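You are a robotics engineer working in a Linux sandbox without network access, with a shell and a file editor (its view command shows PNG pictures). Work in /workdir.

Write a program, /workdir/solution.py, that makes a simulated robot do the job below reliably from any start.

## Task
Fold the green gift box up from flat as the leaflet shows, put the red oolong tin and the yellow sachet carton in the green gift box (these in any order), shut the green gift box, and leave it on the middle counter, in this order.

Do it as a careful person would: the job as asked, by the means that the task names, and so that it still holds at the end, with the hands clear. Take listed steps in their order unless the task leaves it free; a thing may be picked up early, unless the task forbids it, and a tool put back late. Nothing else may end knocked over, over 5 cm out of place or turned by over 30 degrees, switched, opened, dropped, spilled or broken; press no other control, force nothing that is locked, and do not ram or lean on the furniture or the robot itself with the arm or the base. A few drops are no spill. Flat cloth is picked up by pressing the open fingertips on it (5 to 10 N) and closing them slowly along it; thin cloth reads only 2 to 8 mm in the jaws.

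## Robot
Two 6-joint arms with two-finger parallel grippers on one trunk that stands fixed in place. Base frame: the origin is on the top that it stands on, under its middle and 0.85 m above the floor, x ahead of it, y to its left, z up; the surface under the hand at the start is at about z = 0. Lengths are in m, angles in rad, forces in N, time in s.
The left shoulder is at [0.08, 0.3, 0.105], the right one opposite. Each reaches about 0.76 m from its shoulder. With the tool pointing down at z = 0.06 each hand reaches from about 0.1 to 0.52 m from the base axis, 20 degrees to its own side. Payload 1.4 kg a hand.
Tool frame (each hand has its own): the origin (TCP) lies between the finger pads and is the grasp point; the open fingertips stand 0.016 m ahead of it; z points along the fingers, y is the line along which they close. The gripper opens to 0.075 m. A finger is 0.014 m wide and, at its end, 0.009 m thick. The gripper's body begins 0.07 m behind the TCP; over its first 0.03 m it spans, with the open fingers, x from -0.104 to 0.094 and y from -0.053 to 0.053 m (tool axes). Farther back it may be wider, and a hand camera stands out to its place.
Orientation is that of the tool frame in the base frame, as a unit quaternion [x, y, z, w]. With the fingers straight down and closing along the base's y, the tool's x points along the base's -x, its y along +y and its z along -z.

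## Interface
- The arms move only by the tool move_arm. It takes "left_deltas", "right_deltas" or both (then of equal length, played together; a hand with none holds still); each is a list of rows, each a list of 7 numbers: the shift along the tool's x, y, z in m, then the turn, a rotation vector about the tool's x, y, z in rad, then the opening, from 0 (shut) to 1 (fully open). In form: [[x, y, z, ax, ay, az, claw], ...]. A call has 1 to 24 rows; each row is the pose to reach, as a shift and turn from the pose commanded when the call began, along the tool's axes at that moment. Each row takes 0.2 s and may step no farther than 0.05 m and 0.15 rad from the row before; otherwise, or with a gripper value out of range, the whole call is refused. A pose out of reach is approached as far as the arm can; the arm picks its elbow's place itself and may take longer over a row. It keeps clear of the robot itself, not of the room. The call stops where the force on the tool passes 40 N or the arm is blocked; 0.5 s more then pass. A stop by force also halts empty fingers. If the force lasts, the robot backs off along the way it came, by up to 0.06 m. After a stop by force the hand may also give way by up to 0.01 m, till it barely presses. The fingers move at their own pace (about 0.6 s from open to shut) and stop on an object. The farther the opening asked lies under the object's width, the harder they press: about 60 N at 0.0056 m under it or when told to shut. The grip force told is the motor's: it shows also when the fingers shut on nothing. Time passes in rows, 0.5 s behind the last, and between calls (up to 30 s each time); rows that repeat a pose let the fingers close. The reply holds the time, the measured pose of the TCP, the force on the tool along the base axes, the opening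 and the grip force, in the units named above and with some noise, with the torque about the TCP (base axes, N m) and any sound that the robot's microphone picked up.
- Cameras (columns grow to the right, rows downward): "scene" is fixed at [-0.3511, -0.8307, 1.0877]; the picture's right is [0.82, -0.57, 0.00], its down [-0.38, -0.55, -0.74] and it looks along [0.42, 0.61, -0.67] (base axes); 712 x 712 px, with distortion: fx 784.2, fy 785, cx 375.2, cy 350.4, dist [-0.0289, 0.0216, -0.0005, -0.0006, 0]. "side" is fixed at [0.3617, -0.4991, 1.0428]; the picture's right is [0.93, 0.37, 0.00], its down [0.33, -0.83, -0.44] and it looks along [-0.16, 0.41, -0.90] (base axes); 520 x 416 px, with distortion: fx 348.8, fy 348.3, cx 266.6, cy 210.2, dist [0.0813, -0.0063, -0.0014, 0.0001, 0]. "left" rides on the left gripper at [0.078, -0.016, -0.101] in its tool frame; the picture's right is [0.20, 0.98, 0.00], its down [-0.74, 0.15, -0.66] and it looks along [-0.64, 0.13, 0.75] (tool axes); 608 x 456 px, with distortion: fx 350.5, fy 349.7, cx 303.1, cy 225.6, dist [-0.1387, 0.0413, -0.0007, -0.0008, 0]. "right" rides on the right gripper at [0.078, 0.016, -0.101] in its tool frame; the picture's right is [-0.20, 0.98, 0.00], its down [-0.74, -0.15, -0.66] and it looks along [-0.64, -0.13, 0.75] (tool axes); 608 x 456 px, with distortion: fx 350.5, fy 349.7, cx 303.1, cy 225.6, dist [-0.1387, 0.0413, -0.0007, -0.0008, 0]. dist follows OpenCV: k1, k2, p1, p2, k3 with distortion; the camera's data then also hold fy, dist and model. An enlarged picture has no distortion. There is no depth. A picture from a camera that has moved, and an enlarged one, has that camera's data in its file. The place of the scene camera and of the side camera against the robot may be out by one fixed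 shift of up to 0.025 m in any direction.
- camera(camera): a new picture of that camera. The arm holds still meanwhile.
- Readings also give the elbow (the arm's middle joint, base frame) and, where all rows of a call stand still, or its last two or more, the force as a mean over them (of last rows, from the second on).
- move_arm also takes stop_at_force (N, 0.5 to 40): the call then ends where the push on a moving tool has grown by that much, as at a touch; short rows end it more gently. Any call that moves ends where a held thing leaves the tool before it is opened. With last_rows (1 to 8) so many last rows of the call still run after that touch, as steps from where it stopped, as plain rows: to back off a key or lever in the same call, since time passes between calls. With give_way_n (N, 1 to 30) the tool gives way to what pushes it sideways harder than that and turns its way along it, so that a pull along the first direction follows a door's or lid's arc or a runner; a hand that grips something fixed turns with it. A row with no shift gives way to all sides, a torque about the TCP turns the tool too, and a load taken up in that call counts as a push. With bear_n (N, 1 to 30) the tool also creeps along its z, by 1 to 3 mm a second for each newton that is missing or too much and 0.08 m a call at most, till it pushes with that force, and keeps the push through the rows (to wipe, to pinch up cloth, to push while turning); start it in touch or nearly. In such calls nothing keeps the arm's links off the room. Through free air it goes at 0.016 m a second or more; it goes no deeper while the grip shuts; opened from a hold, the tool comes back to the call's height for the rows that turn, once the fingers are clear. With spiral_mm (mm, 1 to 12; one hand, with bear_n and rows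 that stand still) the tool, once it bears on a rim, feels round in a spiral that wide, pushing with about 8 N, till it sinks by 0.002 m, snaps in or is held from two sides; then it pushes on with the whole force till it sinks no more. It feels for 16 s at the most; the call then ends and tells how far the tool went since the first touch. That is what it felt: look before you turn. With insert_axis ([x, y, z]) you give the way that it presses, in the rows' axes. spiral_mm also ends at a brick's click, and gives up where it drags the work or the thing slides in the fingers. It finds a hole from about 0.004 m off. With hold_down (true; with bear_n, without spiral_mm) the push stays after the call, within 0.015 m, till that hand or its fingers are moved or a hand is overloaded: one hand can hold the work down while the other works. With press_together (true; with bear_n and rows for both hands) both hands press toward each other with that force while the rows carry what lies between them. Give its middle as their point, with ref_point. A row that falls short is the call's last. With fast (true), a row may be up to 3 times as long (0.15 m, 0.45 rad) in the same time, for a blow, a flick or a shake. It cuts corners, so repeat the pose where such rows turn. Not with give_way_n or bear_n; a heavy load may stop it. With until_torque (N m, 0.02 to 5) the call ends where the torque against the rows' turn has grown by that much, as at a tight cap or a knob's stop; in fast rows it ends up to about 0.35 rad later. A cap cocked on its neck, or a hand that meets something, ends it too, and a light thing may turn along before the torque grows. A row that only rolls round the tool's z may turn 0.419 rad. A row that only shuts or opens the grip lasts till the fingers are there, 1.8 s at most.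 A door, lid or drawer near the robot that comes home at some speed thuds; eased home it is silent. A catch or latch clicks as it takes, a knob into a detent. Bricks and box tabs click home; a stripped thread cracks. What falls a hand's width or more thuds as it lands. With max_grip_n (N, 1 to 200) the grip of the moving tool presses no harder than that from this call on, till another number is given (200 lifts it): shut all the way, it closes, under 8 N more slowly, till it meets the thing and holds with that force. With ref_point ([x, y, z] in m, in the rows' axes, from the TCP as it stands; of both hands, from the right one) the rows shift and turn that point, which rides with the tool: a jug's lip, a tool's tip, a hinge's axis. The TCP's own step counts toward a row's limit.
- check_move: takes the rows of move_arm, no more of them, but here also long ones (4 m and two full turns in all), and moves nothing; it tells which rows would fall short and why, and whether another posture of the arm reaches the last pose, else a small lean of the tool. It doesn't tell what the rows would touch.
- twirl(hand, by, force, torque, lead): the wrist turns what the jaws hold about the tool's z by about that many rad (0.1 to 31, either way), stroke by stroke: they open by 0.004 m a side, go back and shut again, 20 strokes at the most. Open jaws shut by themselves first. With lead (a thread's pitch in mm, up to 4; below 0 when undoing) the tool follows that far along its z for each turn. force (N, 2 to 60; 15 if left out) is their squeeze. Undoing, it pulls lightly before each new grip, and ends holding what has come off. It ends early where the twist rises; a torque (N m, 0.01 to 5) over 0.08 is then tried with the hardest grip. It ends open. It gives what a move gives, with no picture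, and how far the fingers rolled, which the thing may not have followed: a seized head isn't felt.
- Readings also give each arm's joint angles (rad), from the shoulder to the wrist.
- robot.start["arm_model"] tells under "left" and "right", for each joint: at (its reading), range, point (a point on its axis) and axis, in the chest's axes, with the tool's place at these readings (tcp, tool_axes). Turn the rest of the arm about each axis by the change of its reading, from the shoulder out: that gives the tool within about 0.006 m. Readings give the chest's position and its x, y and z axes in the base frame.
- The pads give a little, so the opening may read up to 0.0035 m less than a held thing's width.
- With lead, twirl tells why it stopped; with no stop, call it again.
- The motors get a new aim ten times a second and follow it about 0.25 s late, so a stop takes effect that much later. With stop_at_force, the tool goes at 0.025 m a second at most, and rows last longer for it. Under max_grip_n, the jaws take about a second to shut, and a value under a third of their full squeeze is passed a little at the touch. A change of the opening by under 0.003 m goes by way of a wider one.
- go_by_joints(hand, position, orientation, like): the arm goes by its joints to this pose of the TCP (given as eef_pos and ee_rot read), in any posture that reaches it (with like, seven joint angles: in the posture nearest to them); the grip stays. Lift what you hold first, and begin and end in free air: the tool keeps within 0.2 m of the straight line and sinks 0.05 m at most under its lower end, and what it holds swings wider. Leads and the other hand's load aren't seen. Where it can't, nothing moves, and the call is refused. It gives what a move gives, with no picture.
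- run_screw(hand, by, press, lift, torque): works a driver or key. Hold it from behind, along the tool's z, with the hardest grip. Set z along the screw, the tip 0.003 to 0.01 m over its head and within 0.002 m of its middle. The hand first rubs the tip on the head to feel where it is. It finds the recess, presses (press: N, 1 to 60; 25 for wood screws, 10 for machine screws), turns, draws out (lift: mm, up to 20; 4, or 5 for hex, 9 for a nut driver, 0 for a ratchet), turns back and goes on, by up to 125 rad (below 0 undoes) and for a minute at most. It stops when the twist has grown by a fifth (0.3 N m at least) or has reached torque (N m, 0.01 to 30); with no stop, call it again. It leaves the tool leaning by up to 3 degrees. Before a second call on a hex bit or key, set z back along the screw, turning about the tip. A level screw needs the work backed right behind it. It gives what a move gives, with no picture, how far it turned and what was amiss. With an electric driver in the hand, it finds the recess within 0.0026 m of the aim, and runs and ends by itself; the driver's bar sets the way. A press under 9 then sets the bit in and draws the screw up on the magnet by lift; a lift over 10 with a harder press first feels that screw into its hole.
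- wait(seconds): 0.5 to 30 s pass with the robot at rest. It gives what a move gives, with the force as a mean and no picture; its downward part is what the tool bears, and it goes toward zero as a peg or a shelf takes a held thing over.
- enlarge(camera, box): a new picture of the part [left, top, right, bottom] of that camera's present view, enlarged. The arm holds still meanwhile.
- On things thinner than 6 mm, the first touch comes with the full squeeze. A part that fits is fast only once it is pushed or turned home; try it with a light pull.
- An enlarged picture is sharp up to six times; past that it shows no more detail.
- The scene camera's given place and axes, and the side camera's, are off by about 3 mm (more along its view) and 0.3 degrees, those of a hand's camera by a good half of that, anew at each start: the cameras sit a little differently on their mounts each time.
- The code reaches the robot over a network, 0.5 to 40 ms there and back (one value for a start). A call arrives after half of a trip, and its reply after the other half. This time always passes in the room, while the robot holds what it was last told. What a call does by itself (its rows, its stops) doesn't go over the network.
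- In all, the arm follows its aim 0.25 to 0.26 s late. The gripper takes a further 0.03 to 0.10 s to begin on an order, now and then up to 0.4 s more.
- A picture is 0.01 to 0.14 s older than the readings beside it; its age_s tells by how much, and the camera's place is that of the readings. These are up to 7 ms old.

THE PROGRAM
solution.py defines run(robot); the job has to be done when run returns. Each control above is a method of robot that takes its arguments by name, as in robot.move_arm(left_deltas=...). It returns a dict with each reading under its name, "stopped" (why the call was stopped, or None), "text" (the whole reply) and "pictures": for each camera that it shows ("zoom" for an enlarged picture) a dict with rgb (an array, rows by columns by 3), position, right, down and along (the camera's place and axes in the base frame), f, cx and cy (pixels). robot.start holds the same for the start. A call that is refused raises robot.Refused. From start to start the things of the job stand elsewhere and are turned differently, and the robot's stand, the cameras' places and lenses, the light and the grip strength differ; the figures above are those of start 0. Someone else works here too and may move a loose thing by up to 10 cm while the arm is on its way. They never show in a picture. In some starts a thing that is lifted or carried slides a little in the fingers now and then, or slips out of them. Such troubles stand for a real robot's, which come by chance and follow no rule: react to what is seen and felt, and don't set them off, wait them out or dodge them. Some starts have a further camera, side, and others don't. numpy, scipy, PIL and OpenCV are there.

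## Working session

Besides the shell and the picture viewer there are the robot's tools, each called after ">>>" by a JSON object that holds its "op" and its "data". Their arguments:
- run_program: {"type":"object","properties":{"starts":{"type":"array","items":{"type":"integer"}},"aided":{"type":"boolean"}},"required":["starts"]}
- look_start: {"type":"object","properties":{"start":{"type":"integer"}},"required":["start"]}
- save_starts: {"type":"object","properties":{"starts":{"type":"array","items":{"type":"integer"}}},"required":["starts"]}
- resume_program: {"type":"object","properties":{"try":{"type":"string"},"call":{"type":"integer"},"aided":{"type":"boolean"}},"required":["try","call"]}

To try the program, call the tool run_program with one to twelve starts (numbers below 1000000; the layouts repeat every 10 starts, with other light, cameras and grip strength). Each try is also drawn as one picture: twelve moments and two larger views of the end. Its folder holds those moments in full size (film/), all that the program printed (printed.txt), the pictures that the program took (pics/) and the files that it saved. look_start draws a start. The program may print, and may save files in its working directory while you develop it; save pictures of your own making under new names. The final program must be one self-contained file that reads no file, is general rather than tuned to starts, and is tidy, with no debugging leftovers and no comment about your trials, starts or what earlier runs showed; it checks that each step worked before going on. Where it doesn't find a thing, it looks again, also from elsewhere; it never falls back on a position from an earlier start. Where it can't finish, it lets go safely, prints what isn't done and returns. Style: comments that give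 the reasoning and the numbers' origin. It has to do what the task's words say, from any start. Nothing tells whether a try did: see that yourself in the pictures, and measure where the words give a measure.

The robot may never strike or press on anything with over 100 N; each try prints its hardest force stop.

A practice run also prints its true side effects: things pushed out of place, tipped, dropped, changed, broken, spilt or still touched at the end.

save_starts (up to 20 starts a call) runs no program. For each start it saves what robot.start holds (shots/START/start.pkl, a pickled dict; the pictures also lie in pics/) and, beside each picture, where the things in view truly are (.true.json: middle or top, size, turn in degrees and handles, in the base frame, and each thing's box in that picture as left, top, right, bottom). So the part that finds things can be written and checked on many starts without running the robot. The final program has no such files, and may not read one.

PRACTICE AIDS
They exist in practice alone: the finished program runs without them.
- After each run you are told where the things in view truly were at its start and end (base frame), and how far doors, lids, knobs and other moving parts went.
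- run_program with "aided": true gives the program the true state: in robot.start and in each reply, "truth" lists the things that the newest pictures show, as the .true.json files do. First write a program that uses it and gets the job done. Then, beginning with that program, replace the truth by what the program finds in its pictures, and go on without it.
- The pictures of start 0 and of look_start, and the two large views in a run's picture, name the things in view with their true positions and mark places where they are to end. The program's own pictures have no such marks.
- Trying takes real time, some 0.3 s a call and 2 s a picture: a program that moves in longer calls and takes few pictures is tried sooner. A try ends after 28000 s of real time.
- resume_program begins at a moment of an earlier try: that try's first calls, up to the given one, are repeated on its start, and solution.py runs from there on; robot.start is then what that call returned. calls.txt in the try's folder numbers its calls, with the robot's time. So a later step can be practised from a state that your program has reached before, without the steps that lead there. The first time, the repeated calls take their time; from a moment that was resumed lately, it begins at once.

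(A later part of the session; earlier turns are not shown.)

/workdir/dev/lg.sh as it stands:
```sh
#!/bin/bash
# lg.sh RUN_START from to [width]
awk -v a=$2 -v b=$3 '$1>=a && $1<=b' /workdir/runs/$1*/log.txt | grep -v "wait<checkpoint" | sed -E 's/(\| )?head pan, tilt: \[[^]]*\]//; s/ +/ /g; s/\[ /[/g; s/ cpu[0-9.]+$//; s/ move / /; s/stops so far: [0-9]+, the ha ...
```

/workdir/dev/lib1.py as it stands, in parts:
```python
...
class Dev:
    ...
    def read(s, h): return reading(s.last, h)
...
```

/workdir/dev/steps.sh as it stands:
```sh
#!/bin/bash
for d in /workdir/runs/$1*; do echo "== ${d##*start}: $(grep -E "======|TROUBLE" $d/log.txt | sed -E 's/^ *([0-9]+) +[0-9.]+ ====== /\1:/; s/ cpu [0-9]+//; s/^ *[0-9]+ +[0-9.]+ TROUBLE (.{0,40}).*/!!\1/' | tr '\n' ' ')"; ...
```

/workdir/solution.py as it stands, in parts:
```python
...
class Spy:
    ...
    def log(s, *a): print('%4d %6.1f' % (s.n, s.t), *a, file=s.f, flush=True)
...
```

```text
truly, at the start (base frame, m): green gift box middle [0.064, 0.15, 0.002], turned -80.0 degrees; red oolong tin middle [0.26, 0.398, 0.009], turned 19.0 degrees; green gift box inside top [0.068, 0.15, 0.003], turned -80.0 degrees; yellow sachet carton middle [0.242, -0.176, 0.009], turned 88.0 degrees; middle counter top [0.18, 0.07, 0.0], turned -90.0 degrees; green gift box left lid wing middle [0.208, 0.27, 0.002], turned to 0.0 degrees (shut 90.0, open 0.0); green gift box tuck flap middle [0.3, 0.19, 0.002], turned to -0.0 degrees (shut 90.0, open 0.0); green gift box lid middle [0.224, 0.177, 0.002], turned to -0.0 degrees (shut 90.0, open 0.0); green gift box left back ear middle [0.126, 0.264, 0.002], turned to 0.0 degrees (shut 90.0, open 0.0); gift box leaflet middle [0.451, 0.119, 0.133], turned -91.0 degrees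; green gift box back wall middle [0.145, 0.163, 0.002], turned to -0.0 degrees (shut 90.0, open 0.0); green gift box right lid wing middle [0.24, 0.084, 0.002], turned to 0.0 degrees (shut 90.0, open 0.0); green gift box left outer wall middle [0.045, 0.262, 0.002], turned to -0.0 degrees (shut 90.0, open 0.0); green gift box left wall top middle [0.039, 0.295, 0.002], turned to -0.0 degrees (shut 90.0, open 0.0); green gift box left inner wall middle [0.034, 0.328, 0.002], turned to -0.0 degrees (shut 90.0, open 0.0); green gift box right back ear middle [0.161, 0.062, 0.002], turned to 0.0 degrees (shut 90.0, open 0.0)
truly, at the end (base frame, m): green gift box middle [0.242, -0.021, 0.002], turned -109.0 degrees; red oolong tin middle [0.252, -0.023, 0.029], turned -108.0 degrees; green gift box inside top [0.246, -0.022, 0.003], turned -109.0 degrees; yellow sachet carton middle [0.252, -0.022, 0.012], turned 71.0 degrees; middle counter top [0.18, 0.07, 0.0], turned -90.0 degrees; gift box leaflet middle [0.451, 0.119, 0.133], turned -91.0 degrees; green gift box right back ear middle [0.243, -0.106, 0.03], turned to 89.5 degrees (shut 90.0, open 0.0); green gift box left wall top middle [0.268, 0.055, 0.063], turned to 83.3 degrees (shut 90.0, open 0.0); green gift box left front ear middle [0.24, 0.064, 0.031], turned to 89.4 degrees (shut 90.0, open 0.0); green gift box left outer wall middle [0.269, 0.058, 0.032], turned to 89.6 degrees (shut 90.0, open 0.0); green gift box right wall top middle [0.216, -0.097, 0.063], turned to 85.2 degrees (shut 90.0, open 0.0); green gift box right outer wall middle [0.215, -0.1, 0.032], turned to 89.6 degrees (shut 90.0, open 0.0); green gift box left inner wall middle [0.267, 0.051, 0.034], turned to 96.0 degrees (shut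 90.0, open 0.0); green gift box right inner wall middle [0.218, -0.093, 0.033], turned to 94.1 degrees (shut 90.0, open 0.0); green gift box left back ear middle [0.294, 0.046, 0.03], turned to 89.5 degrees (shut 90.0, open 0.0); green gift box right lid wing middle [0.222, -0.085, 0.038], turned to 102.2 degrees (shut 90.0, open 0.0)
truly, parts that move: green gift box left lid wing turns from 90 (shut) to 0 (open) degrees: 0 at the start, -0.8 to 172 on the way, 100.2 at the end; green gift box tuck flap turns from 90 (shut) to 0 (open) degrees: -0 at the start, -0 to 113.2 on the way, 88.2 at the end; green gift box lid turns from 90 (shut) to 0 (open) degrees: -0 at the start, -1.5 to 91.4 on the way, 91.4 at the end; green gift box left back ear turns from 90 (shut) to 0 (open) degrees: 0 at the start, -25.5 to 141.4 on the way, 89.5 at the end; green gift box back wall turns from 90 (shut) to 0 (open) degrees: -0 at the start, -0 to 147.2 on the way, 91.3 at the end; green gift box right lid wing turns from 90 (shut) to 0 (open) degrees: 0 at the start, -0.6 to 172 on the way, 102.2 at the end; green gift box left outer wall turns from 90 (shut) to 0 (open) degrees: -0 at the start, -0.2 to 90.4 on the way, 89.6 at the end; green gift box left wall top turns from 90 (shut) to 0 (open) degrees: -0 at the start, -0 to 98.6 on the way, 83.3 at the end
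25 steps; last fold_w-1@495 shut_lid@529 None@561 missing 0 cpu 174 MB 224

start 169: the program ran to its end; ended at 1114 s after 593 calls; force stops 0; side effects: none; picture: runs/095_start169/film.png
truly, at the start (base frame, m): green gift box middle [0.133, 0.069, 0.002], turned -102.0 degrees; red oolong tin middle [0.289, 0.321, 0.009], turned 114.0 degrees; green gift box inside top [0.137, 0.068, 0.003], turned -102.0 degrees; yellow sachet carton middle [0.372, -0.156, 0.009], turned 23.0 degrees; middle counter top [0.23, 0.02, 0.0], turned -90.0 degrees; gift box leaflet middle [0.504, 0.117, 0.133], turned -90.0 degrees; green gift box left lid wing middle [0.311, 0.128, 0.002], turned to 0.0 degrees (shut 90.0, open 0.0); green gift box left back ear middle [0.233, 0.153, 0.002], turned to 0.0 degrees (shut 90.0, open 0.0); green gift box left inner wall middle [0.17, 0.246, 0.002], turned to -0.0 degrees (shut 90.0, open 0.0); green gift box left wall top middle [0.163, 0.213, 0.002], turned to -0.0 degrees (shut 90.0, open 0.0); green gift box left outer wall middle [0.156, 0.18, 0.002], turned to -0.0 degrees (shut 90.0, open 0.0); green gift box right lid wing middle [0.273, -0.057, 0.002], turned to 0.0 degrees (shut 90.0, open 0.0); green gift box tuck flap middle [0.367, 0.02, 0.002], turned to -0.0 degrees (shut 90.0, open 0.0); green gift box lid middle [0.292, 0.035, 0.002], turned to -0.0 degrees (shut 90.0, open 0.0); green gift box back wall middle [0.213, 0.052, 0.002], turned to -0.0 degrees (shut 90.0, open 0.0); green gift box right back ear middle [0.191, -0.048, 0.002], turned to 0.0 degrees (shut 90.0, open 0.0)
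truly, at the end (base frame, m): green gift box middle [0.253, -0.021, 0.002], turned -109.0 degrees; red oolong tin middle [0.261, -0.026, 0.029], turned 69.0 degrees; yellow sachet carton middle [0.265, -0.018, 0.012], turned 71.0 degrees; middle counter top [0.23, 0.02, 0.0], turned -90.0 degrees; green gift box right back ear middle [0.253, -0.106, 0.03], turned to 89.5 degrees (shut 90.0, open 0.0); green gift box right wall top middle [0.227, -0.097, 0.063], turned to 90.6 degrees (shut 90.0, open 0.0); green gift box left wall top middle [0.279, 0.055, 0.063], turned to 84.6 degrees (shut 90.0, open 0.0); green gift box left front ear middle [0.252, 0.064, 0.031], turned to 89.4 degrees (shut 90.0, open 0.0); green gift box right outer wall middle [0.225, -0.1, 0.032], turned to 89.5 degrees (shut 90.0, open 0.0); green gift box left outer wall middle [0.28, 0.058, 0.032], turned to 89.6 degrees (shut 90.0, open 0.0); gift box leaflet middle [0.504, 0.117, 0.133], turned -90.0 degrees; green gift box right inner wall middle [0.228, -0.093, 0.033], turned to 88.7 degrees (shut 90.0, open 0.0); green gift box left inner wall middle [0.278, 0.051, 0.034], turned to 94.7 degrees (shut 90.0, open 0.0); green gift box right lid wing middle [0.232, -0.085, 0.038], turned to 102.6 degrees (shut 90.0, open 0.0); green gift box left back ear middle [0.306, 0.045, 0.03], turned to 89.5 degrees (shut 90.0, open 0.0); green gift box left lid wing middle [0.276, 0.042, 0.038], turned to 101.8 degrees (shut 90.0, open 0.0)
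truly, parts that move: green gift box left lid wing turns from 90 (shut) to 0 (open) degrees: 0 at the start, -0.2 to 172 on the way, 101.8 at the end; green gift box left back ear turns from 90 (shut) to 0 (open) degrees: 0 at the start, -28.4 to 148.5 on the way, 89.5 at the end; green gift box left inner wall turns from 90 (shut) to 0 (open) degrees: -0 at the start, -7.2 to 111.5 on the way, 94.7 at the end; green gift box left wall top turns from 90 (shut) to 0 (open) degrees: -0 at the start, -0 to 99.3 on the way, 84.6 at the end; green gift box left outer wall turns from 90 (shut) to 0 (open) degrees: -0 at the start, -0.6 to 90.2 on the way, 89.6 at the end; green gift box right lid wing turns from 90 (shut) to 0 (open) degrees: 0 at the start, -1.4 to 172 on the way, 102.6 at the end; green gift box tuck flap turns from 90 (shut) to 0 (open) degrees: -0 at the start, -0 to 115.4 on the way, 88.2 at the end; green gift box lid turns from 90 (shut) to 0 (open) degrees: -0 at the start, -2.3 to 91.4 on the way, 91.4 at the end
Starting afresh after break_top: the box is not as it was
28 steps; last fold_w-1@532 shut_lid@563 None@592 missing 0 cpu 177 MB 223

start 179: the program ran to its end; ended at 1113 s after 591 calls; force stops 0; side effects: none; picture: runs/095_start179/film.png
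truly, at the start (base frame, m): green gift box middle [0.133, 0.069, 0.002], turned -102.0 degrees; red oolong tin middle [0.289, 0.321, 0.009], turned 114.0 degrees; green gift box inside top [0.137, 0.068, 0.003], turned -102.0 degrees; yellow sachet carton middle [0.372, -0.156, 0.009], turned 23.0 degrees; middle counter top [0.23, 0.02, 0.0], turned -90.0 degrees; gift box leaflet middle [0.504, 0.117, 0.133], turned -90.0 degrees; green gift box left lid wing middle [0.311, 0.128, 0.002], turned to 0.0 degrees (shut 90.0, open 0.0); green gift box left back ear middle [0.233, 0.153, 0.002], turned to 0.0 degrees (shut 90.0, open 0.0); green gift box left inner wall middle [0.17, 0.246, 0.002], turned to -0.0 degrees (shut 90.0, open 0.0); green gift box left wall top middle [0.163, 0.213, 0.002], turned to -0.0 degrees (shut 90.0, open 0.0); green gift box left outer wall middle [0.156, 0.18, 0.002], turned to -0.0 degrees (shut 90.0, open 0.0); green gift box right lid wing middle [0.273, -0.057, 0.002], turned to 0.0 degrees (shut 90.0, open 0.0); green gift box tuck flap middle [0.367, 0.02, 0.002], turned to -0.0 degrees (shut 90.0, open 0.0); green gift box lid middle [0.292, 0.035, 0.002], turned to -0.0 degrees (shut 90.0, open 0.0); green gift box back wall middle [0.213, 0.052, 0.002], turned to -0.0 degrees (shut 90.0, open 0.0); green gift box right back ear middle [0.191, -0.048, 0.002], turned to 0.0 degrees (shut 90.0, open 0.0)
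truly, at the end (base frame, m): green gift box middle [0.258, -0.021, 0.002], turned -109.0 degrees; red oolong tin middle [0.264, -0.026, 0.029], turned 71.0 degrees; yellow sachet carton middle [0.27, -0.02, 0.012], turned 70.0 degrees; middle counter top [0.23, 0.02, 0.0], turned -90.0 degrees; green gift box right back ear middle [0.259, -0.106, 0.03], turned to 89.5 degrees (shut 90.0, open 0.0); green gift box right wall top middle [0.232, -0.097, 0.062], turned to 92.7 degrees (shut 90.0, open 0.0); green gift box right outer wall middle [0.231, -0.1, 0.032], turned to 89.6 degrees (shut 90.0, open 0.0); gift box leaflet middle [0.504, 0.117, 0.133], turned -90.0 degrees; green gift box left wall top middle [0.284, 0.055, 0.063], turned to 85.7 degrees (shut 90.0, open 0.0); green gift box left front ear middle [0.256, 0.064, 0.031], turned to 89.4 degrees (shut 90.0, open 0.0); green gift box right inner wall middle [0.233, -0.093, 0.033], turned to 86.6 degrees (shut 90.0, open 0.0); green gift box left outer wall middle [0.285, 0.058, 0.032], turned to 89.6 degrees (shut 90.0, open 0.0); green gift box right lid wing middle [0.237, -0.085, 0.038], turned to 101.5 degrees (shut 90.0, open 0.0); green gift box left inner wall middle [0.283, 0.051, 0.033], turned to 93.6 degrees (shut 90.0, open 0.0); green gift box left back ear middle [0.311, 0.045, 0.03], turned to 89.5 degrees (shut 90.0, open 0.0); green gift box left lid wing middle [0.281, 0.043, 0.038], turned to 99.9 degrees (shut 90.0, open 0.0)
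truly, parts that move: green gift box left lid wing turns from 90 (shut) to 0 (open) degrees: 0 at the start, -0.5 to 172 on the way, 99.9 at the end; green gift box left back ear turns from 90 (shut) to 0 (open) degrees: 0 at the start, -36.6 to 143.8 on the way, 89.5 at the end; green gift box left inner wall turns from 90 (shut) to 0 (open) degrees: -0 at the start, -6.9 to 111.9 on the way, 93.6 at the end; green gift box left wall top turns from 90 (shut) to 0 (open) degrees: -0 at the start, -0 to 99 on the way, 85.7 at the end; green gift box left outer wall turns from 90 (shut) to 0 (open) degrees: -0 at the start, -0 to 90.5 on the way, 89.6 at the end; green gift box right lid wing turns from 90 (shut) to 0 (open) degrees: 0 at the start, -1.3 to 172 on the way, 101.5 at the end; green gift box tuck flap turns from 90 (shut) to 0 (open) degrees: -0 at the start, -0 to 113.3 on the way, 88.2 at the end; green gift box lid turns from 90 (shut) to 0 (open) degrees: -0 at the start, -2.3 to 91.4 on the way, 91.4 at the end
27 steps; last fold_w-1@538 shut_lid@564 None@590 missing 0 cpu 174 MB 222

start 174: the program ran to its end; ended at 1063 s after 577 calls; force stops 0; side effects: none; picture: runs/095_start174/film.png
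truly, at the start (base frame, m): green gift box middle [0.108, 0.108, 0.002], turned -92.0 degrees; red oolong tin middle [0.233, 0.341, 0.009], turned 123.0 degrees; green gift box inside top [0.112, 0.108, 0.003], turned -92.0 degrees; yellow sachet carton middle [0.248, -0.098, 0.009], turned -125.0 degrees; middle counter top [0.23, 0.02, 0.0], turned -90.0 degrees; gift box leaflet middle [0.502, 0.128, 0.133], turned -90.0 degrees; green gift box left lid wing middle [0.273, 0.197, 0.002], turned to 0.0 degrees (shut 90.0, open 0.0); green gift box tuck flap middle [0.347, 0.101, 0.002], turned to -0.0 degrees (shut 90.0, open 0.0); green gift box left back ear middle [0.191, 0.208, 0.002], turned to 0.0 degrees (shut 90.0, open 0.0); green gift box lid middle [0.27, 0.103, 0.002], turned to -0.0 degrees (shut 90.0, open 0.0); green gift box back wall middle [0.19, 0.105, 0.002], turned to -0.0 degrees (shut 90.0, open 0.0); green gift box left inner wall middle [0.113, 0.289, 0.002], turned to -0.0 degrees (shut 90.0, open 0.0); green gift box left wall top middle [0.112, 0.256, 0.002], turned to -0.0 degrees (shut 90.0, open 0.0); green gift box left outer wall middle [0.111, 0.222, 0.002], turned to -0.0 degrees (shut 90.0, open 0.0); green gift box right lid wing middle [0.267, 0.009, 0.002], turned to 0.0 degrees (shut 90.0, open 0.0); green gift box right back ear middle [0.185, 0.003, 0.002], turned to 0.0 degrees (shut 90.0, open 0.0)
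truly, at the end (base frame, m): green gift box middle [0.25, -0.017, 0.002], turned -108.0 degrees; red oolong tin middle [0.258, -0.023, 0.029], turned 73.0 degrees; green gift box inside top [0.254, -0.018, 0.003], turned -108.0 degrees; yellow sachet carton middle [0.261, -0.015, 0.012], turned -108.0 degrees; middle counter top [0.23, 0.02, 0.0], turned -90.0 degrees; green gift box right back ear middle [0.252, -0.102, 0.03], turned to 89.5 degrees (shut 90.0, open 0.0); green gift box left wall top middle [0.274, 0.059, 0.063], turned to 84.2 degrees (shut 90.0, open 0.0); green gift box right wall top middle [0.225, -0.093, 0.063], turned to 89.2 degrees (shut 90.0, open 0.0); green gift box left front ear middle [0.246, 0.068, 0.031], turned to 89.4 degrees (shut 90.0, open 0.0); gift box leaflet middle [0.502, 0.128, 0.133], turned -90.0 degrees; green gift box left outer wall middle [0.275, 0.063, 0.032], turned to 89.6 degrees (shut 90.0, open 0.0); green gift box right outer wall middle [0.224, -0.097, 0.032], turned to 89.5 degrees (shut 90.0, open 0.0); green gift box left inner wall middle [0.273, 0.056, 0.034], turned to 95.1 degrees (shut 90.0, open 0.0); green gift box right inner wall middle [0.227, -0.09, 0.033], turned to 90.1 degrees (shut 90.0, open 0.0); green gift box left back ear middle [0.301, 0.051, 0.03], turned to 89.5 degrees (shut 90.0, open 0.0); green gift box right lid wing middle [0.231, -0.082, 0.038], turned to 102.0 degrees (shut 90.0, open 0.0)
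truly, parts that move: green gift box left lid wing turns from 90 (shut) to 0 (open) degrees: 0 at the start, -0.7 to 172 on the way, 100.8 at the end; green gift box tuck flap turns from 90 (shut) to 0 (open) degrees: -0 at the start, -0 to 113.2 on the way, 88.2 at the end; green gift box left back ear turns from 90 (shut) to 0 (open) degrees: 0 at the start, -33.7 to 146.1 on the way, 89.5 at the end; green gift box lid turns from 90 (shut) to 0 (open) degrees: -0 at the start, -2.5 to 91.4 on the way, 91.4 at the end; green gift box back wall turns from 90 (shut) to 0 (open) degrees: -0 at the start, -0.1 to 149.9 on the way, 91.3 at the end; green gift box left inner wall turns from 90 (shut) to 0 (open) degrees: -0 at the start, -7.4 to 110.8 on the way, 95.1 at the end; green gift box left wall top turns from 90 (shut) to 0 (open) degrees: -0 at the start, -0 to 98.9 on the way, 84.2 at the end; green gift box left outer wall turns from 90 (shut) to 0 (open) degrees: -0 at the start, -0.6 to 89.9 on the way, 89.6 at the end
25 steps; last fold_w-1@512 shut_lid@543 None@576 missing 0 cpu 163 MB 226
```

```bash
cd /workdir; cp bak/final_092.py solution.py; cat > dev/bt.py <<'P'
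import glob,re,sys
for f in sorted(glob.glob('/workdir/runs/%s*/log.txt'%sys.argv[1])):
    L=[re.sub(r' +',' ',l).replace('[ ','[') for l in open(f).read().split('\n')]
    for i,l in enumerate(L):
        if 'wait<lift_edge<break_top' in l and 'checkpoint' not in l:
            Fs=[re.search(r'F\[(.*?)\]',x).group(1) if 'F[' in x else '?' for x in L[i-4:i]]
            m=re.search(r'\{(.*)\}',L[i-1]); hand=re.search(r' ([lr])\d+ ',L[i-1]).group(1)
            print(f[14:-8],l.split()[0],hand,Fs[1:],m and m.group(1))
P
python3 dev/bt.py 095; dev/steps.sh 095_start164; dev/steps.sh 095_start165
```

```text
095_start160 230 l ['2 2 0', '-2 3 -4', '-3 4 -1'] tL4
095_start160 250 l ['-4 9 -2', '0 6 -3', '-3 5 -2'] box252,-39,0 tL44 iL14
095_start160 370 r ['-6 -7 0', '0 -3 -3', '-1 -5 -1'] box248,40,0 tR39 iR14
095_start161 231 l ['4 3 1', '1 7 -4', '-2 6 0'] tL38 iL14
095_start161 352 r ['3 -4 1', '-1 -4 -4', '-3 -6 -2'] tR38 iR14
095_start162 212 l ['-6 7 0', '2 6 -2', '-3 5 -2'] tL39 iL14
095_start162 352 r ['-2 -4 1', '-2 -6 -3', '-2 -5 -2'] tR42 iR14
095_start163 227 l ['6 5 6', '-1 3 -4', '-4 2 -2'] None
095_start163 247 l ['0 4 0', '-1 6 -4', '-4 5 -2'] tL40 iL14
095_start163 368 r ['-1 -6 -1', '-3 -4 -3', '-3 -5 -2'] tR38 iR14
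095_start164 231 l ['2 8 0', '-4 7 -2', '-2 6 0'] tL39 iL14
095_start165 233 l ['6 5 1', '-1 5 -3', '-3 5 -2'] tL40 iL14
095_start165 356 r ['-2 -9 1', '2 -3 -2', '-4 -6 -1'] tR41 iR14
095_start166 220 l ['2 2 0', '0 5 -4', '-4 4 -2'] None
095_start166 240 l ['-7 11 0', '0 5 -3', '-3 6 0'] tL41 iL14
095_start166 368 r ['4 0 0', '2 -2 -1', '-3 -6 -2'] tR40 iR14
095_start167 211 l ['2 2 0', '1 5 -3', '-2 6 -1'] tL38 iL14
095_start167 331 r ['4 -3 0', '-1 -3 -3', '-1 -6 0'] tR40 iR14
095_start168 213 l ['-2 7 -2', '0 3 -4', '-1 5 -1'] tL41 iL14
095_start168 335 r ['-3 -4 -1', '0 -4 -4', '-2 -5 -2'] tR41 iR14
095_start169 251 l ['-3 6 0', '-4 7 -2', '-1 7 -1'] tL38 iL14
095_start169 374 r ['3 -1 1', '-2 -3 -4', '-3 -6 -1'] tR39 iR14
095_start174 208 l ['4 3 0', '2 5 -2', '-3 7 -1'] tL38 iL14
095_start174 337 r ['-3 -6 1', '-1 -5 -4', '-2 -6 -2'] tR40 iR15
095_start179 233 l ['4 2 2', '0 5 -4', '-3 5 0'] tL41 iL14
095_start179 360 r ['-5 -7 -1', '-1 -4 -3', '-2 -6 0'] tR40 iR14
== 164: 35:set_aside carton 55:lift_tuck 77:lift_tuck 89:raise_lid 117:lift_front 138:lift_front 152:fold_back 177:fold_back !!the box is not as it was fold_back:1799> 205:break_top 1 242:fold_ear 1 back 264:fold_ear 1 front 275:raise_side 1 291:set_back_upright 1 301:set_back_upright 1 311:roll_side 1 328:set_back_upright 1 338:press_ridge 1 350:roll_side 1 369:set_back_upright 1 379:press_ridge 1 391:roll_side 1 410:set_back_upright 1 420:press_ridge 1 432:roll_side 1 452:set_back_upright 1 462:press_ridge 1 474:roll_side 1 494:set_back_upright 1 504:press_ridge 1 516:roll_side 1 535:set_back_upright 1 545:press_ridge 1 557:roll_side 1 576:set_back_upright 1 586:press_ridge 1 598:roll_side 1 617:set_back_upright 1 627:press_ridge 1 639:roll_side 1 658:set_back_upright 1 
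== 165: 32:set_aside carton 52:pull_back 63:lift_tuck 85:lift_tuck 97:raise_lid 125:lift_front 147:lift_front 161:fold_back 187:break_top 1 !!the box is not as it was break_top:1821> 207:break_top 1 243:fold_ear 1 back 266:fold_ear 1 front 278:raise_side 1 294:set_back_upright 1 305:roll_side 1 328:break_top -1 367:fold_ear -1 back 389:fold_ear -1 front 400:raise_side -1 419:roll_side -1 443:seat_tab -1 462:seat_tab -1 471:seat_tab -1 481:pack carton 505:pack tin 527:fold_wing 1 553:fold_wing -1 579:fold_wing -1 594:shut_lid !!the box is not as it was shut_lid:2177>a 619:shut_lid 643:None 
```

```bash
cd /workdir; for s in 160 161 165 169; do n=$(grep TROUBLE runs/095_start$s/log.txt | head -1 | awk '{print $1}'); echo "== $s"; dev/lg.sh 095_start$s $((n-14)) $n 190; done
```

```text
== 160
 176 361.7 fold_back l9 F[4 0 4] w0.1 g41 {box254,66,3^1 beL-3}
 177 363.9 withdraw<release<fold_back r8 F[0 4 1] w27.8 g0 {B133}
 178 365.6 fold_back l6 F[5 7 21] w0.1 g40 {B142 beL-9 beR-9}
 179 372.1 wait wait<fold_back {B147 beL-26 beR-26}
 180 376.1 fold_back l17 F[0 0 -3] w0.1 g40 {box249,66,4 beL-10 beR-10}
 181 381.7 travel<park<fold_back r24 F[-6 0 -2] w27.8 g0 {F76 B87}
 182 382.4 travel<park<fold_back r1 F[-5 2 -2] w27.8 g0 
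 183 387.1 face<inspect<fold_back l14 F[0 1 2] w0.1 g41 {box249,61,4}
 185 387.1 U[scle] fit 0.87 box [244.2 60.3 4.2] err [-4.8 -0.7 0.2] F 65(76!) B 87 tuck 52 beL -11 beR -11
 186 389.6 ====== break_top 1 cpu 63
 187 393.9 travel<park<hold_front<break_top l11 F[0 1 2] w0.1 g41 
 188 401.0 travel<approach<pinch<hold_front<break_top r23 F[-1 -1 3] w27.8 g0 
 190 401.0 U[scri] fit 0.92 box [245. 60.3 4.3] err [-4. -0.7 0.3] F 75 B 88 tuck 51 beL -11 beR -10
 190 401.0 TROUBLE the box is not as it was break_top:1821>hold_front:1540>pinch:1518>approach:1432
== 161
 176 352.9 fold_back l9 F[5 1 8] w0.0 g34 
 177 355.1 withdraw<release<fold_back r8 F[0 3 1] w27.7 g0 {beL-4 beR-4}
 178 356.9 fold_back l6 F[4 8 22] w0.0 g34 {B145 beL-14 beR-14}
 179 363.4 wait wait<fold_back {B150 beL-36 beR-36}
 180 367.4 fold_back l17 F[1 -1 -3] w0.0 g34 {beL-16 beR-16}
 181 373.1 travel<park<fold_back r24 F[-5 0 -2] w27.7 g0 {F74 B89}
 182 374.0 travel<park<fold_back r2 F[-6 1 -2] w27.7 g0 
 183 378.9 face<inspect<fold_back l14 F[0 1 2] w0.0 g33 {box249,58,3}
 185 378.9 U[scle] fit 0.92 box [248.6 56.4 3.4] err [-0.4 -1.6 0.4] F 64(74!) B 89 tuck 51 beL -17 beR -17
 186 381.2 ====== break_top 1 cpu 69
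 187 385.8 travel<park<hold_front<break_top l13 F[0 -1 2] w0.0 g34 
 188 393.1 travel<approach<pinch<hold_front<break_top r23 F[-1 0 4] w27.7 g0 
 190 393.1 U[scri] fit 0.92 box [249.4 56.5 3.5] err [0.4 -1.5 0.5] F 73 B 90 tuck 51 beL -16 beR -15
 190 393.1 TROUBLE the box is not as it was break_top:1821>hold_front:1540>pinch:1518>approach:1432
== 165
 178 353.5 withdraw<release<fold_back r8 F[1 3 2] w27.8 g0 
 179 355.3 fold_back l6 F[4 6 22] w0.0 g45 {B144 beL-12 beR-12}
 180 361.8 wait wait<fold_back {B148 beL-28 beR-28}
 181 365.8 fold_back l17 F[-1 -1 -3] w0.0 g46 {beL-12 beR-12 oR-3}
 182 371.4 travel<park<fold_back r24 F[-5 0 -1] w27.8 g0 {F76 B88}
 183 372.4 travel<park<fold_back r2 F[-5 0 -2] w27.8 g0 
 184 378.5 face<inspect<fold_back l20 F[1 -4 3] w0.0 g45 {box239,57,4^1}
 186 378.5 U[scle] fit 0.91 box [243.7 58.2 4. ] err [4.7 1.2 -0. ] TILT1 F 61(76!) B 89 tuck 50 beL -14 beR -13 oR -4
 187 380.9 ====== break_top 1 cpu 67
 188 385.2 travel<park<hold_front<break_top l11 F[-3 -1 0] w0.0 g46 
 189 392.3 travel<approach<pinch<hold_front<break_top r24 F[-1 4 0] w27.8 g0 
 190 394.1 travel<approach<pinch<hold_front<break_top r6 F[1 4 1] w27.8 g0 
 192 394.1 U[scri] fit 0.91 box [244.7 58.5 4.1] err [5.7 1.5 0.1] TILT1 F 75 B 89 tuck 50 beL -13 beR -12 oR -4
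 192 394.1 TROUBLE the box is not as it was break_top:1821>hold_front:1540>pinch:1518>approach:1432
== 169
 196 373.4 fold_back l9 F[4 0 2] w0.0 g46 
 197 375.6 withdraw<release<fold_back r8 F[2 1 1] w27.5 g0 {B133}
 198 377.8 fold_back l8 F[5 9 22] w0.0 g46 {B143 beL-11 beR-11}
 199 384.3 wait wait<fold_back {B149 beL-28 beR-28}
 200 388.3 fold_back l17 F[0 -1 -3] w0.0 g46 {box249,61,4 beL-12 beR-12}
 201 393.8 travel<park<fold_back r24 F[-6 0 -2] w27.5 g0 {F77 B88}
 202 401.0 face<inspect<fold_back l24 F[2 -1 2] w0.0 g46 
 204 401.0 U[scle] fit 0.86 box [243.9 60.3 3.6] err [-5.1 -0.7 -0.4] F 63(77!) B 88 tuck 50 feL -5 beL -14 feR -5 beR -13
 205 403.5 ====== break_top 1 cpu 72
 206 407.8 travel<park<hold_front<break_top l12 F[-5 -1 -2] w0.0 g46 
 207 414.9 travel<approach<pinch<hold_front<break_top r24 F[0 0 2] w27.5 g0 
 208 416.6 travel<approach<pinch<hold_front<break_top r6 F[0 -1 3] w27.5 g0 
 210 416.6 U[scri] fit 0.92 box [244.5 60. 3.7] err [-4.5 -1. -0.3] F 75 B 89 tuck 50 feL -5 beL -13 feR -5 beR -12
 210 416.6 TROUBLE the box is not as it was break_top:1821>hold_front:1540>pinch:1518>approach:1432
```

```bash
cd /workdir; dev/lg.sh 095_start164 152 205 190; echo; dev/lg.sh 095_start165 419 482 170 | grep -v -E "travel<|face<"
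```

```text
 152 301.6 ====== fold_back cpu 58
 153 305.5 travel<park<fold_back l16 F[-4 -1 -3] w0.0 g40 
 154 311.2 travel<approach<pinch<fold_back r16 F[5 -1 -1] w30.0 g0 
 156 311.2 U[scri] fit 0.87 box [211.7 33.5 -26. ] err [0.7 -0.5 0. ] F 82 B 38 tuck 53
 157 312.8 approach<pinch<fold_back r1 F[5 -2 -1] w30.0 g0 
 158 314.3 pinch<fold_back r5 F[4 -3 -1] w30.0 g0 
 159 315.9 shut_on_card<pinch<fold_back r5 F[4 -2 0] w1.6 g52 {lid-0}
 160 321.3 fold_back r24 F[-1 1 5] w1.6 g51 {box240,67,4^1 B118}
 161 322.9 fold_back r5 F[0 0 4] w1.7 g52 {box246,68,3^1 B136}
 162 322.9 U[sc] fit 0.84 box [249.4 70.9 3.8] err [2.4 2.9 0.8] TILT1 F 82 B 124(136!) lid 19(-0!) tuck 48 wL 5(0)
 163 325.8 travel<approach<fold_back l8 F[5 -2 0] w0.0 g40 
 165 325.8 U[scle] fit 0.86 box [250.5 69.4 2.9] err [2.5 1.4 -0.1] TILT1 F 82 B 124(136!) lid 21(-0!) tuck 44(51) wL 5(0)
 166 327.3 approach<fold_back l1 F[-3 2 -1] w0.0 g40 
 167 329.7 fold_back l9 F[6 -1 1] w0.0 g40 
 168 331.9 withdraw<release<fold_back r8 F[0 3 2] w27.8 g0 {box227,44,-5^8 B113 lid3}
 169 334.5 fold_back l10 F[6 1 6] w0.0 g39 {box215,40,-3^1 B124 beR-7}
 170 341.1 wait wait<fold_back 
 171 345.1 fold_back l17 F[0 -1 -3] w0.0 g40 {B118 beR-2}
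 172 350.7 travel<park<fold_back r24 F[-5 0 -1] w27.7 g0 {box221,40,3 F77 B78}
 173 351.7 travel<park<fold_back r2 F[-6 1 -3] w27.7 g0 
 174 356.6 face<inspect<fold_back l14 F[0 2 4] w0.0 g40 
 176 356.6 U[scle] fit 0.89 box [223. 38.4 2.9] err [2. -1.6 -0.1] F 77 B 79 tuck 48 beR -3
 177 360.6 ====== fold_back cpu 68
 178 364.7 travel<park<fold_back l11 F[-4 -1 -1] w0.0 g40 
 179 370.0 travel<approach<pinch<fold_back r23 F[6 0 1] w29.6 g0 
 181 370.0 U[scri] fit 0.91 box [223. 39.1 3. ] err [2. -0.9 -0. ] F 77 B 79 tuck 48 tR 3
 182 371.6 approach<pinch<fold_back r1 F[6 1 0] w29.6 g0 
 183 373.1 pinch<fold_back r5 F[0 -2 4] w29.6 g0 
 184 374.7 shut_on_card<pinch<fold_back r5 F[-2 -1 2] w1.7 g52 
 185 378.7 fold_back r17 F[-1 -1 8] w1.8 g52 {box246,66,4 B136}
 186 378.7 U[sc] fit 0.89 box [247.7 65.7 4.5] err [1.7 -0.3 0.5] F 77 B 125(136!) lid 18(0!) tuck 43(51) wL 4(0) tR 3
 187 381.6 travel<approach<fold_back l8 F[2 0 1] w0.0 g40 {box249,65,3}
 189 381.6 U[scle] fit 0.86 box [251.3 64.2 3.3] err [1.3 -0.8 0.3] F 77 B 135 lid 4(0) tuck 46(51) tR 3
 189 381.6 TROUBLE the box is not as it was fold_back:1799>approach:1432
 190 383.9 wait wait<let_go<recover<recover 
 191 384.7 let_go<recover<recover l1 F[4 -1 0] w0.0 g40 
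 192 386.2 withdraw<let_go<recover<recover l5 F[0 0 -3] w0.0 g40 
 193 387.0 let_go<recover<recover r1 F[1 2 -1] w1.7 g52 {box250,66,3^2}
 194 389.0 withdraw<let_go<recover<recover r7 F[1 2 1] w27.0 g1 {box246,61,-2^24 B112 beR2}
 195 391.2 travel<park<park_if_possible<let_go<recover<recov l8 F[-2 -1 -2] w0.0 g40 {box248,59,-4^22}
 196 399.4 travel<park<park_if_possible<let_go<recover<recov r24 F[-6 0 -2] w26.9 g0 {box243,57,-10 beR-1}
 197 400.3 travel<park<park_if_possible<let_go<recover<recov r2 F[-6 1 -1] w26.9 g0 
 198 403.1 face<recover<recover l9 F[1 -1 2] w0.0 g40 {B77}
 199 407.3 face<recover<recover r16 F[5 2 3] w26.9 g0 {box235,61,-14 B82}
 202 407.3 U[scleri] fit 0.87 box [235.6 59.8 -14.5] err [0.6 -1.2 0.5] F 78 B 82 tuck 50 beR -3
 203 413.0 travel<park<park_if_possible<recover<recover l9 F[-4 0 -2] w0.0 g40 
 204 419.6 travel<park<park_if_possible<recover<recover r23 F[-5 1 -1] w26.9 g0 
 205 420.6 ====== break_top 1 cpu 81

 419 829.7 ====== roll_side -1 cpu 131
 422 833.7 U[scri] fit 0.93 box [246.7 41.6 1.3] err [4.7 1.6 -0.7] F 88 B 84 tuck 42 feL 89 beL 89 oL 90 tL 83 iL 96 feR 83 beR 79 oR 38 tR 45(40)
 423 835.0 approach<roll_side r1 F[-1 -1 -2] w44.1 g0 
 424 840.5 roll_side r22 F[1 0 3] w40.5 g1 {feR90 beR90 oR90 tR88 iR15}
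 425 842.6 withdraw<release<make_room<roll_side l8 F[-1 -2 -3] w28.3 g0 
 427 849.4 roll_side r6 F[1 -3 1] w32.0 g1 {box244,50,2 tR93 iR43}
 428 851.2 roll_side r4 F[-1 -3 0] w27.2 g2 {box243,44,1 iR65}
 429 853.2 roll_side r7 F[1 6 4] w8.6 g42 {box245,52,1^2 tR70 iR110}
 430 854.4 roll_side r3 F[0 1 22] w8.6 g41 
 431 856.3 roll_side r7 F[-1 -1 14] w10.6 g8 {box239,40,3}
 432 857.7 roll_side r4 F[0 0 -3] w23.6 g0 
 433 859.5 roll_side r6 F[1 0 -4] w55.6 g0 
 436 861.6 U[scri] fit 0.86 box [243.8 41.5 2.4] err [4.8 0.5 -0.6] F 88 B 84 tuck 42 feL 89 beL 89 oL 91 tL 83 iL 96 feR 83(90) beR 79(90!) oR 89 tR 83(70!) iR 96(109!)
 439 864.8 U[scriri] fit 0.87 box [243.8 41.9 2.3] err [4.8 0.9 -0.7] F 88 B 84 tuck 42 feL 89 beL 89 oL 92 tL 83 iL 96 feR 81(90!) beR 79(90!) oR 90 tR 83(70!) iR 96(109
 442 868.5 U[scririri] fit 0.91 box [243.8 42.1 2.3] err [4.8 1.1 -0.7] F 88 B 84 tuck 42 feL 89 beL 89 oL 92 tL 83 iL 96 feR 80(90!) beR 79(90!) oR 89 tR 83(70!) iR 96(1
 443 870.6 ====== seat_tab -1 cpu 137
 448 882.1 U[scle] fit 0.91 box [243.7 42.3 2.6] err [4.7 1.3 -0.4] F 87 B 84 tuck 42 feL 89 beL 89 oL 90 tL 83 iL 96 feR 89 beR 89 oR 90 tR 83(70!) iR 96(109!)
 449 883.3 approach<pinch<hold_front<seat_tab l1 F[3 0 2] w28.3 g0 
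 450 884.6 pinch<hold_front<seat_tab l4 F[2 0 4] w28.3 g0 
 451 886.2 shut_on_card<pinch<hold_front<seat_tab l5 F[-1 0 2] w2.4 g59 {box242,41,2}
 452 887.5 hold_front<seat_tab l4 F[2 -3 5] w2.6 g59 {box244,37,1}
 453 887.5 U[sc] fit 0.89 box [247.9 38.9 1. ] err [3.9 1.9 -0. ] F 88 B 85 tuck 42 feL 89 beL 89 oL 90 tL 83 iL 96 feR 89 beR 89 oR 90 tR 83(70!) iR 96(109!)
 456 892.0 U[scri] fit 0.89 box [247.8 38.8 0.9] err [4.8 1.8 -0.1] F 88 B 84 tuck 42 feL 89 beL 89 oL 90 tL 83 iL 96 feR 89 beR 89 oR 90 tR 83(70!) iR 96(109!)
 457 893.4 approach<press_wall<seat_tab r1 F[-1 -4 -2] w0.0 g45 
 458 897.2 press_wall<seat_tab r16 F[1 6 8] w0.0 g45 
 459 899.0 withdraw<seat_tab r6 F[0 -1 -4] w0.0 g45 
 461 899.0 U[scri] fit 0.89 box [246.8 37.8 0.3] err [3.8 0.8 -0.7] F 88 B 84 tuck 42 feL 89 beL 89 oL 90 tL 83 iL 96 feR 89 beR 89 oR 90 tR 83(70!) iR 96(108!)
 462 900.8 ====== seat_tab -1 cpu 140
 465 901.7 U[scri] fit 0.87 box [246.6 37.3 0.1] err [3.6 0.3 -0.9] F 88 B 84 tuck 42 feL 89 beL 89 oL 90 tL 83 iL 96 feR 89 beR 89 oR 89 tR 83(70!) iR 96(108!)
 466 903.3 approach<press_wall<seat_tab r1 F[1 1 -1] w0.0 g45 
 467 907.1 press_wall<seat_tab r16 F[3 5 12] w0.0 g45 {iR107}
 468 908.9 withdraw<seat_tab r6 F[2 -1 -4] w0.0 g46 
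 470 908.9 U[scri] fit 0.89 box [246.5 38. 0.2] err [4.5 1. -0.8] F 88 B 85 tuck 42 feL 89 beL 89 oL 90 tL 83 iL 96 feR 89 beR 89 oR 90 tR 83(70!) iR 96(107!)
 471 910.7 ====== seat_tab -1 cpu 142
 474 913.8 U[scri] fit 0.88 box [246.5 37.8 0.2] err [4.5 0.8 -0.8] F 88 B 85 tuck 42 feL 89 beL 89 oL 90 tL 83 iL 96 feR 89 beR 89 oR 89 tR 83(70!) iR 96(107!)
 475 915.2 approach<press_wall<seat_tab r1 F[-3 -2 -3] w0.0 g46 
 476 919.0 press_wall<seat_tab r16 F[2 1 12] w0.0 g45 
 477 920.8 withdraw<seat_tab r6 F[0 0 -3] w0.0 g45 {feR85 beR82 oR51 tR51 iR64}
 479 920.8 U[scri] fit 0.53 box [246.6 36.4 0.4] err [4.6 -0.6 -0.6] F 87 B 85 tuck 42 feL 89 beL 89 oL 90 tL 83 iL 96 feR 89(85) beR 89(82) oR 90(51!) tR 83(51!) iR 96(6
 480 920.8 U[scri] fit 0.56 box [246.6 37.7 0.3] err [4.6 0.7 -0.7] F 87 B 85 tuck 42 feL 89 beL 89 oL 90 tL 83 iL 96 feR 89(85) beR 89(82) oR 90(51!) tR 83(51!) iR 96(64
 481 924.5 ====== pack carton cpu 146
 482 926.9 withdraw<release<pack l8 F[-2 -1 -3] w28.4 g0 
```

```bash
cd /workdir; python3 - <<'P'
import glob,re
print('seat_tab')
for f in sorted(glob.glob('runs/0[89]*/log.txt')):
    if int(f[5:8])<86: continue
    L=[re.sub(r' +',' ',l).replace('[ ','[') for l in open(f).read().split('\n')]
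    st={}
    for i,l in enumerate(L):
        m=re.search(r'\{(.*)\}',l); before=dict(st)
        if m:
            for k,v in re.findall(r'\b([toi][LR]|F|B|lid)(-?\d+)',m.group(1)): st[k]=int(v)
        mm=re.search(r' (press_wall<)?seat_tab ([lr])\d+ (?:n\d )?F\[(.*?)\]',l)
        if mm and 'approach' not in l and 'withdraw' not in l:
            k=mm.group(2).upper(); print(f[5:-8],l.split()[0],k,mm.group(3),[before.get(x+k) for x in 'oti'],'->',[st.get(x+k) for x in 'oti'],'click' in l, (re.search(r'box\S*',l) or [''])[0])
print('fold_back')
out=[]
for f in sorted(glob.glob('runs/0[89]*/log.txt')):
    if int(f[5:8])<86: continue
    L=[re.sub(r' +',' ',l).replace('[ ','[') for l in open(f).read().split('\n')]
    st={}; step=''; n=0
    for i,l in enumerate(L):
        m=re.search(r'\{(.*)\}',l)
        if m:
            for k,v in re.findall(r'\b([toi][LR]|F|B|lid)(-?\d+)',m.group(1)): st[k]=int(v)
        if '======' in l:
            if step=='fold_back': out[-1]+=' |F%s/%d B%d'%(lastF,st['F'],st['B'])
            step=l.split()[3]; n=0
            if step=='fold_back': out.append(f[5:8]+f[14:-8])
        if 'UPDATE' in l and step=='fold_back':
            n+=1; lastF=re.search(r' F (\d+)',l).group(1)
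            if n==2: out[-1]+=' B%s/%d lid%s/%d'%(re.search(r' B (\d+)',l).group(1),st['B'],(re.search(r' lid (-?\d+)',l) or [0,0])[1],st.get('lid',0))
for i in range(0,len(out),3): print(' ;  '.join(out[i:i+3]))
P
grep -n "_FIT *[=,]" src/*.py | head -3; sed -n '/    def expect/,/    def [a-z_]*(/p' src/c_vision.py; grep -n "locked\|clicked" src/[a-e]*.py
```

```text
seat_tab
087_start122 358 L 2 -2 14 [90, 77, 103] -> [90, 82, 98] True box252,-39,0^3
087_start125 515 R 1 3 3 [90, 79, 101] -> [90, 93, 88] True box245,-12,-9^42
089_start134 512 R 4 1 14 [90, 78, 102] -> [90, 82, 97] True box254,35,2^4
089_start138 469 R 0 -2 0 [90, 76, 104] -> [90, 92, 87] True box253,-17,-22^69
091_start138 479 R 2 4 12 [None, None, None] -> [None, 92, 87] False 
091_start138 488 R 4 4 12 [None, 92, 87] -> [None, 92, 87] False 
091_start138 497 R 4 3 12 [None, 92, 87] -> [None, 92, 87] False 
093_start150 434 R 4 3 12 [90, 75, 104] -> [90, 88, 92] True 
093_start153 430 R 4 4 13 [90, 78, 103] -> [90, 82, 97] True 
094_start159 385 L 5 -2 11 [88, 73, 106] -> [88, 84, 95] True 
095_start165 458 R 1 6 8 [90, 70, 110] -> [90, 70, 110] False 
095_start165 467 R 3 5 12 [90, 70, 110] -> [90, 70, 107] False 
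095_start165 476 R 2 1 12 [90, 70, 107] -> [90, 70, 107] False 
095_start166 470 R 2 3 11 [90, 75, 103] -> [90, 92, 88] True 
095_start167 432 R 2 3 11 [90, 79, 101] -> [90, 86, 94] True 
095_start174 439 R 3 4 12 [90, 77, 104] -> [90, 92, 88] True 
095_start179 462 R 5 6 11 [88, 76, 103] -> [88, 95, 85] True box256,40,0
fold_back
086110 B131/136 lid8/3 |F80/81 B88 ;  086111 B136/136 lid0/1 |F76/76 B88 ;  086112 B136/136 lid0/3 |F79/80 B87
086113 B147/136 lid-14/0 |F77/77 B85 ;  086114 B137/136 lid0/0 |F79/79 B87 ;  086115 B137/136 lid0/1 |F76/77 B88
086116 B137/136 lid0/1 |F77/78 B88 ;  086117 B136/136 lid0/1 |F80/81 B87 ;  086119 B133/136 lid-10/0 |F81/83 B74
087120 B137/136 lid0/1 |F75/76 B89 ;  087121 B132/136 lid6/0 |F76/76 B89 ;  087122 B137/136 lid0/0 |F77/77 B87
087123 B137/136 lid0/0 |F76/76 B88 ;  087124 B136/136 lid0/0 |F76/77 B88 ;  087125 B137/136 lid0/0 |F74/75 B89
087126 B137/136 lid0/1 |F77/78 B88 ;  087127 B137/136 lid0/1 |F74/75 B88 ;  087128 B137/136 lid0/3 |F76/76 B90
087129 B137/136 lid0/0 |F77/78 B88 ;  089130 B137/136 lid0/1 |F76/76 B88 ;  089131 B134/136 lid10/0 |F76/77 B87
089132 B136/136 lid0/1 |F76/77 B89 ;  089133 B136/136 lid0/0 |F75/75 B88 ;  089134 B137/136 lid0/0 |F75/76 B88
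089135 B131/136 lid9/0 |F78/79 B78 ;  089136 B136/135 lid0/1 |F75/75 B88 ;  089138 B137/136 lid0/1 |F64/77 B88
089139 B136/136 lid0/1 |F61/78 B88 ;  090135 B137/136 lid0/0 |F76/76 B88 ;  093150 B136/136 lid0/1 |F75/75 B89
093151 B137/136 lid0/0 |F77/77 B90 ;  093152 B135/136 lid0/1 |F77/77 B89 ;  093153 B143/136 lid-11/1 |F75/75 B88
093154 B137/136 lid0/1 |F74/75 B88 ;  093155 B129/136 lid14/3 |F78/79 B89 ;  093156 B136/136 lid0/0 |F75/76 B89
093157 B136/136 lid0/1 |F75/76 B89 ;  093158 B136/136 lid0/1 |F80/82 B87 ;  093159 B137/136 lid0/0 |F77/77 B88
095160 B136/136 lid0/0 |F65/76 B87 ;  095161 B137/136 lid0/0 |F64/74 B89 ;  095162 B137/136 lid0/0 |F76/77 B89
095163 B135/136 lid0/0 |F75/76 B88 ;  095164 B124/136 lid19/0 |F77/77 B78 ;  095164 B125/136 lid18/3 |F78/77 B82
095165 B136/136 lid0/1 |F61/76 B88 ;  095166 B128/136 lid16/1 |F78/78 B87 ;  095167 B136/136 lid0/1 |F75/76 B90
095168 B135/136 lid0/0 |F77/77 B87 ;  095169 B132/136 lid7/0 |F63/77 B88 ;  095174 B136/136 lid0/0 |F73/74 B89
095179 B132/136 lid6/1 |F73/74 B90
src/c_vision.py:13:GOOD_FIT, POOR_FIT = .7, .55    # share of the expected edges that is found when the model is right, and wrong
    def expect(self, box=None, angles=()):
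        if box is not None:
            self.state[:6] = [*box[:2, 3], 0, 0, 0, bearing(box[:3, 0])]
        for name, angle in dict(angles).items():
            self.state[6 + CREASES.index(name)] = angle

    def forget(self, box_spread, crease_spreads):
src/a_geometry.py:25:class Blocked(Trouble):
src/c_vision.py:144:        self.locked = {}       # crease: angle, for those that a finished side wall holds
src/c_vision.py:356:        self.expect(angles=self.locked)
src/c_vision.py:362:            loose = [name for name in CREASES if name in ranges and name not in self.locked]
src/c_vision.py:372:            self.forget([10, 10, .4, .5, .5, 4], [1 if name in self.locked else 10 if name in loose else 3 for name in CREASES])
src/c_vision.py:386:                      if name not in self.locked and missed > max(2 * shown, ENOUGH)}
src/d_motion.py:53:        self.robot, self.reply, self.world, self.clicked = robot, robot.start, World(), False
src/d_motion.py:69:        self.clicked |= 'heard: click' in reply['text']
src/d_motion.py:316:        raise Blocked(f'there is no free way for the {hand} hand')
src/e_bench.py:111:        except Blocked:
src/e_bench.py:254:        along = 34 if 'outer' + LETTER[side] in self.world.locked else 48    # clear of a finished side wall
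```

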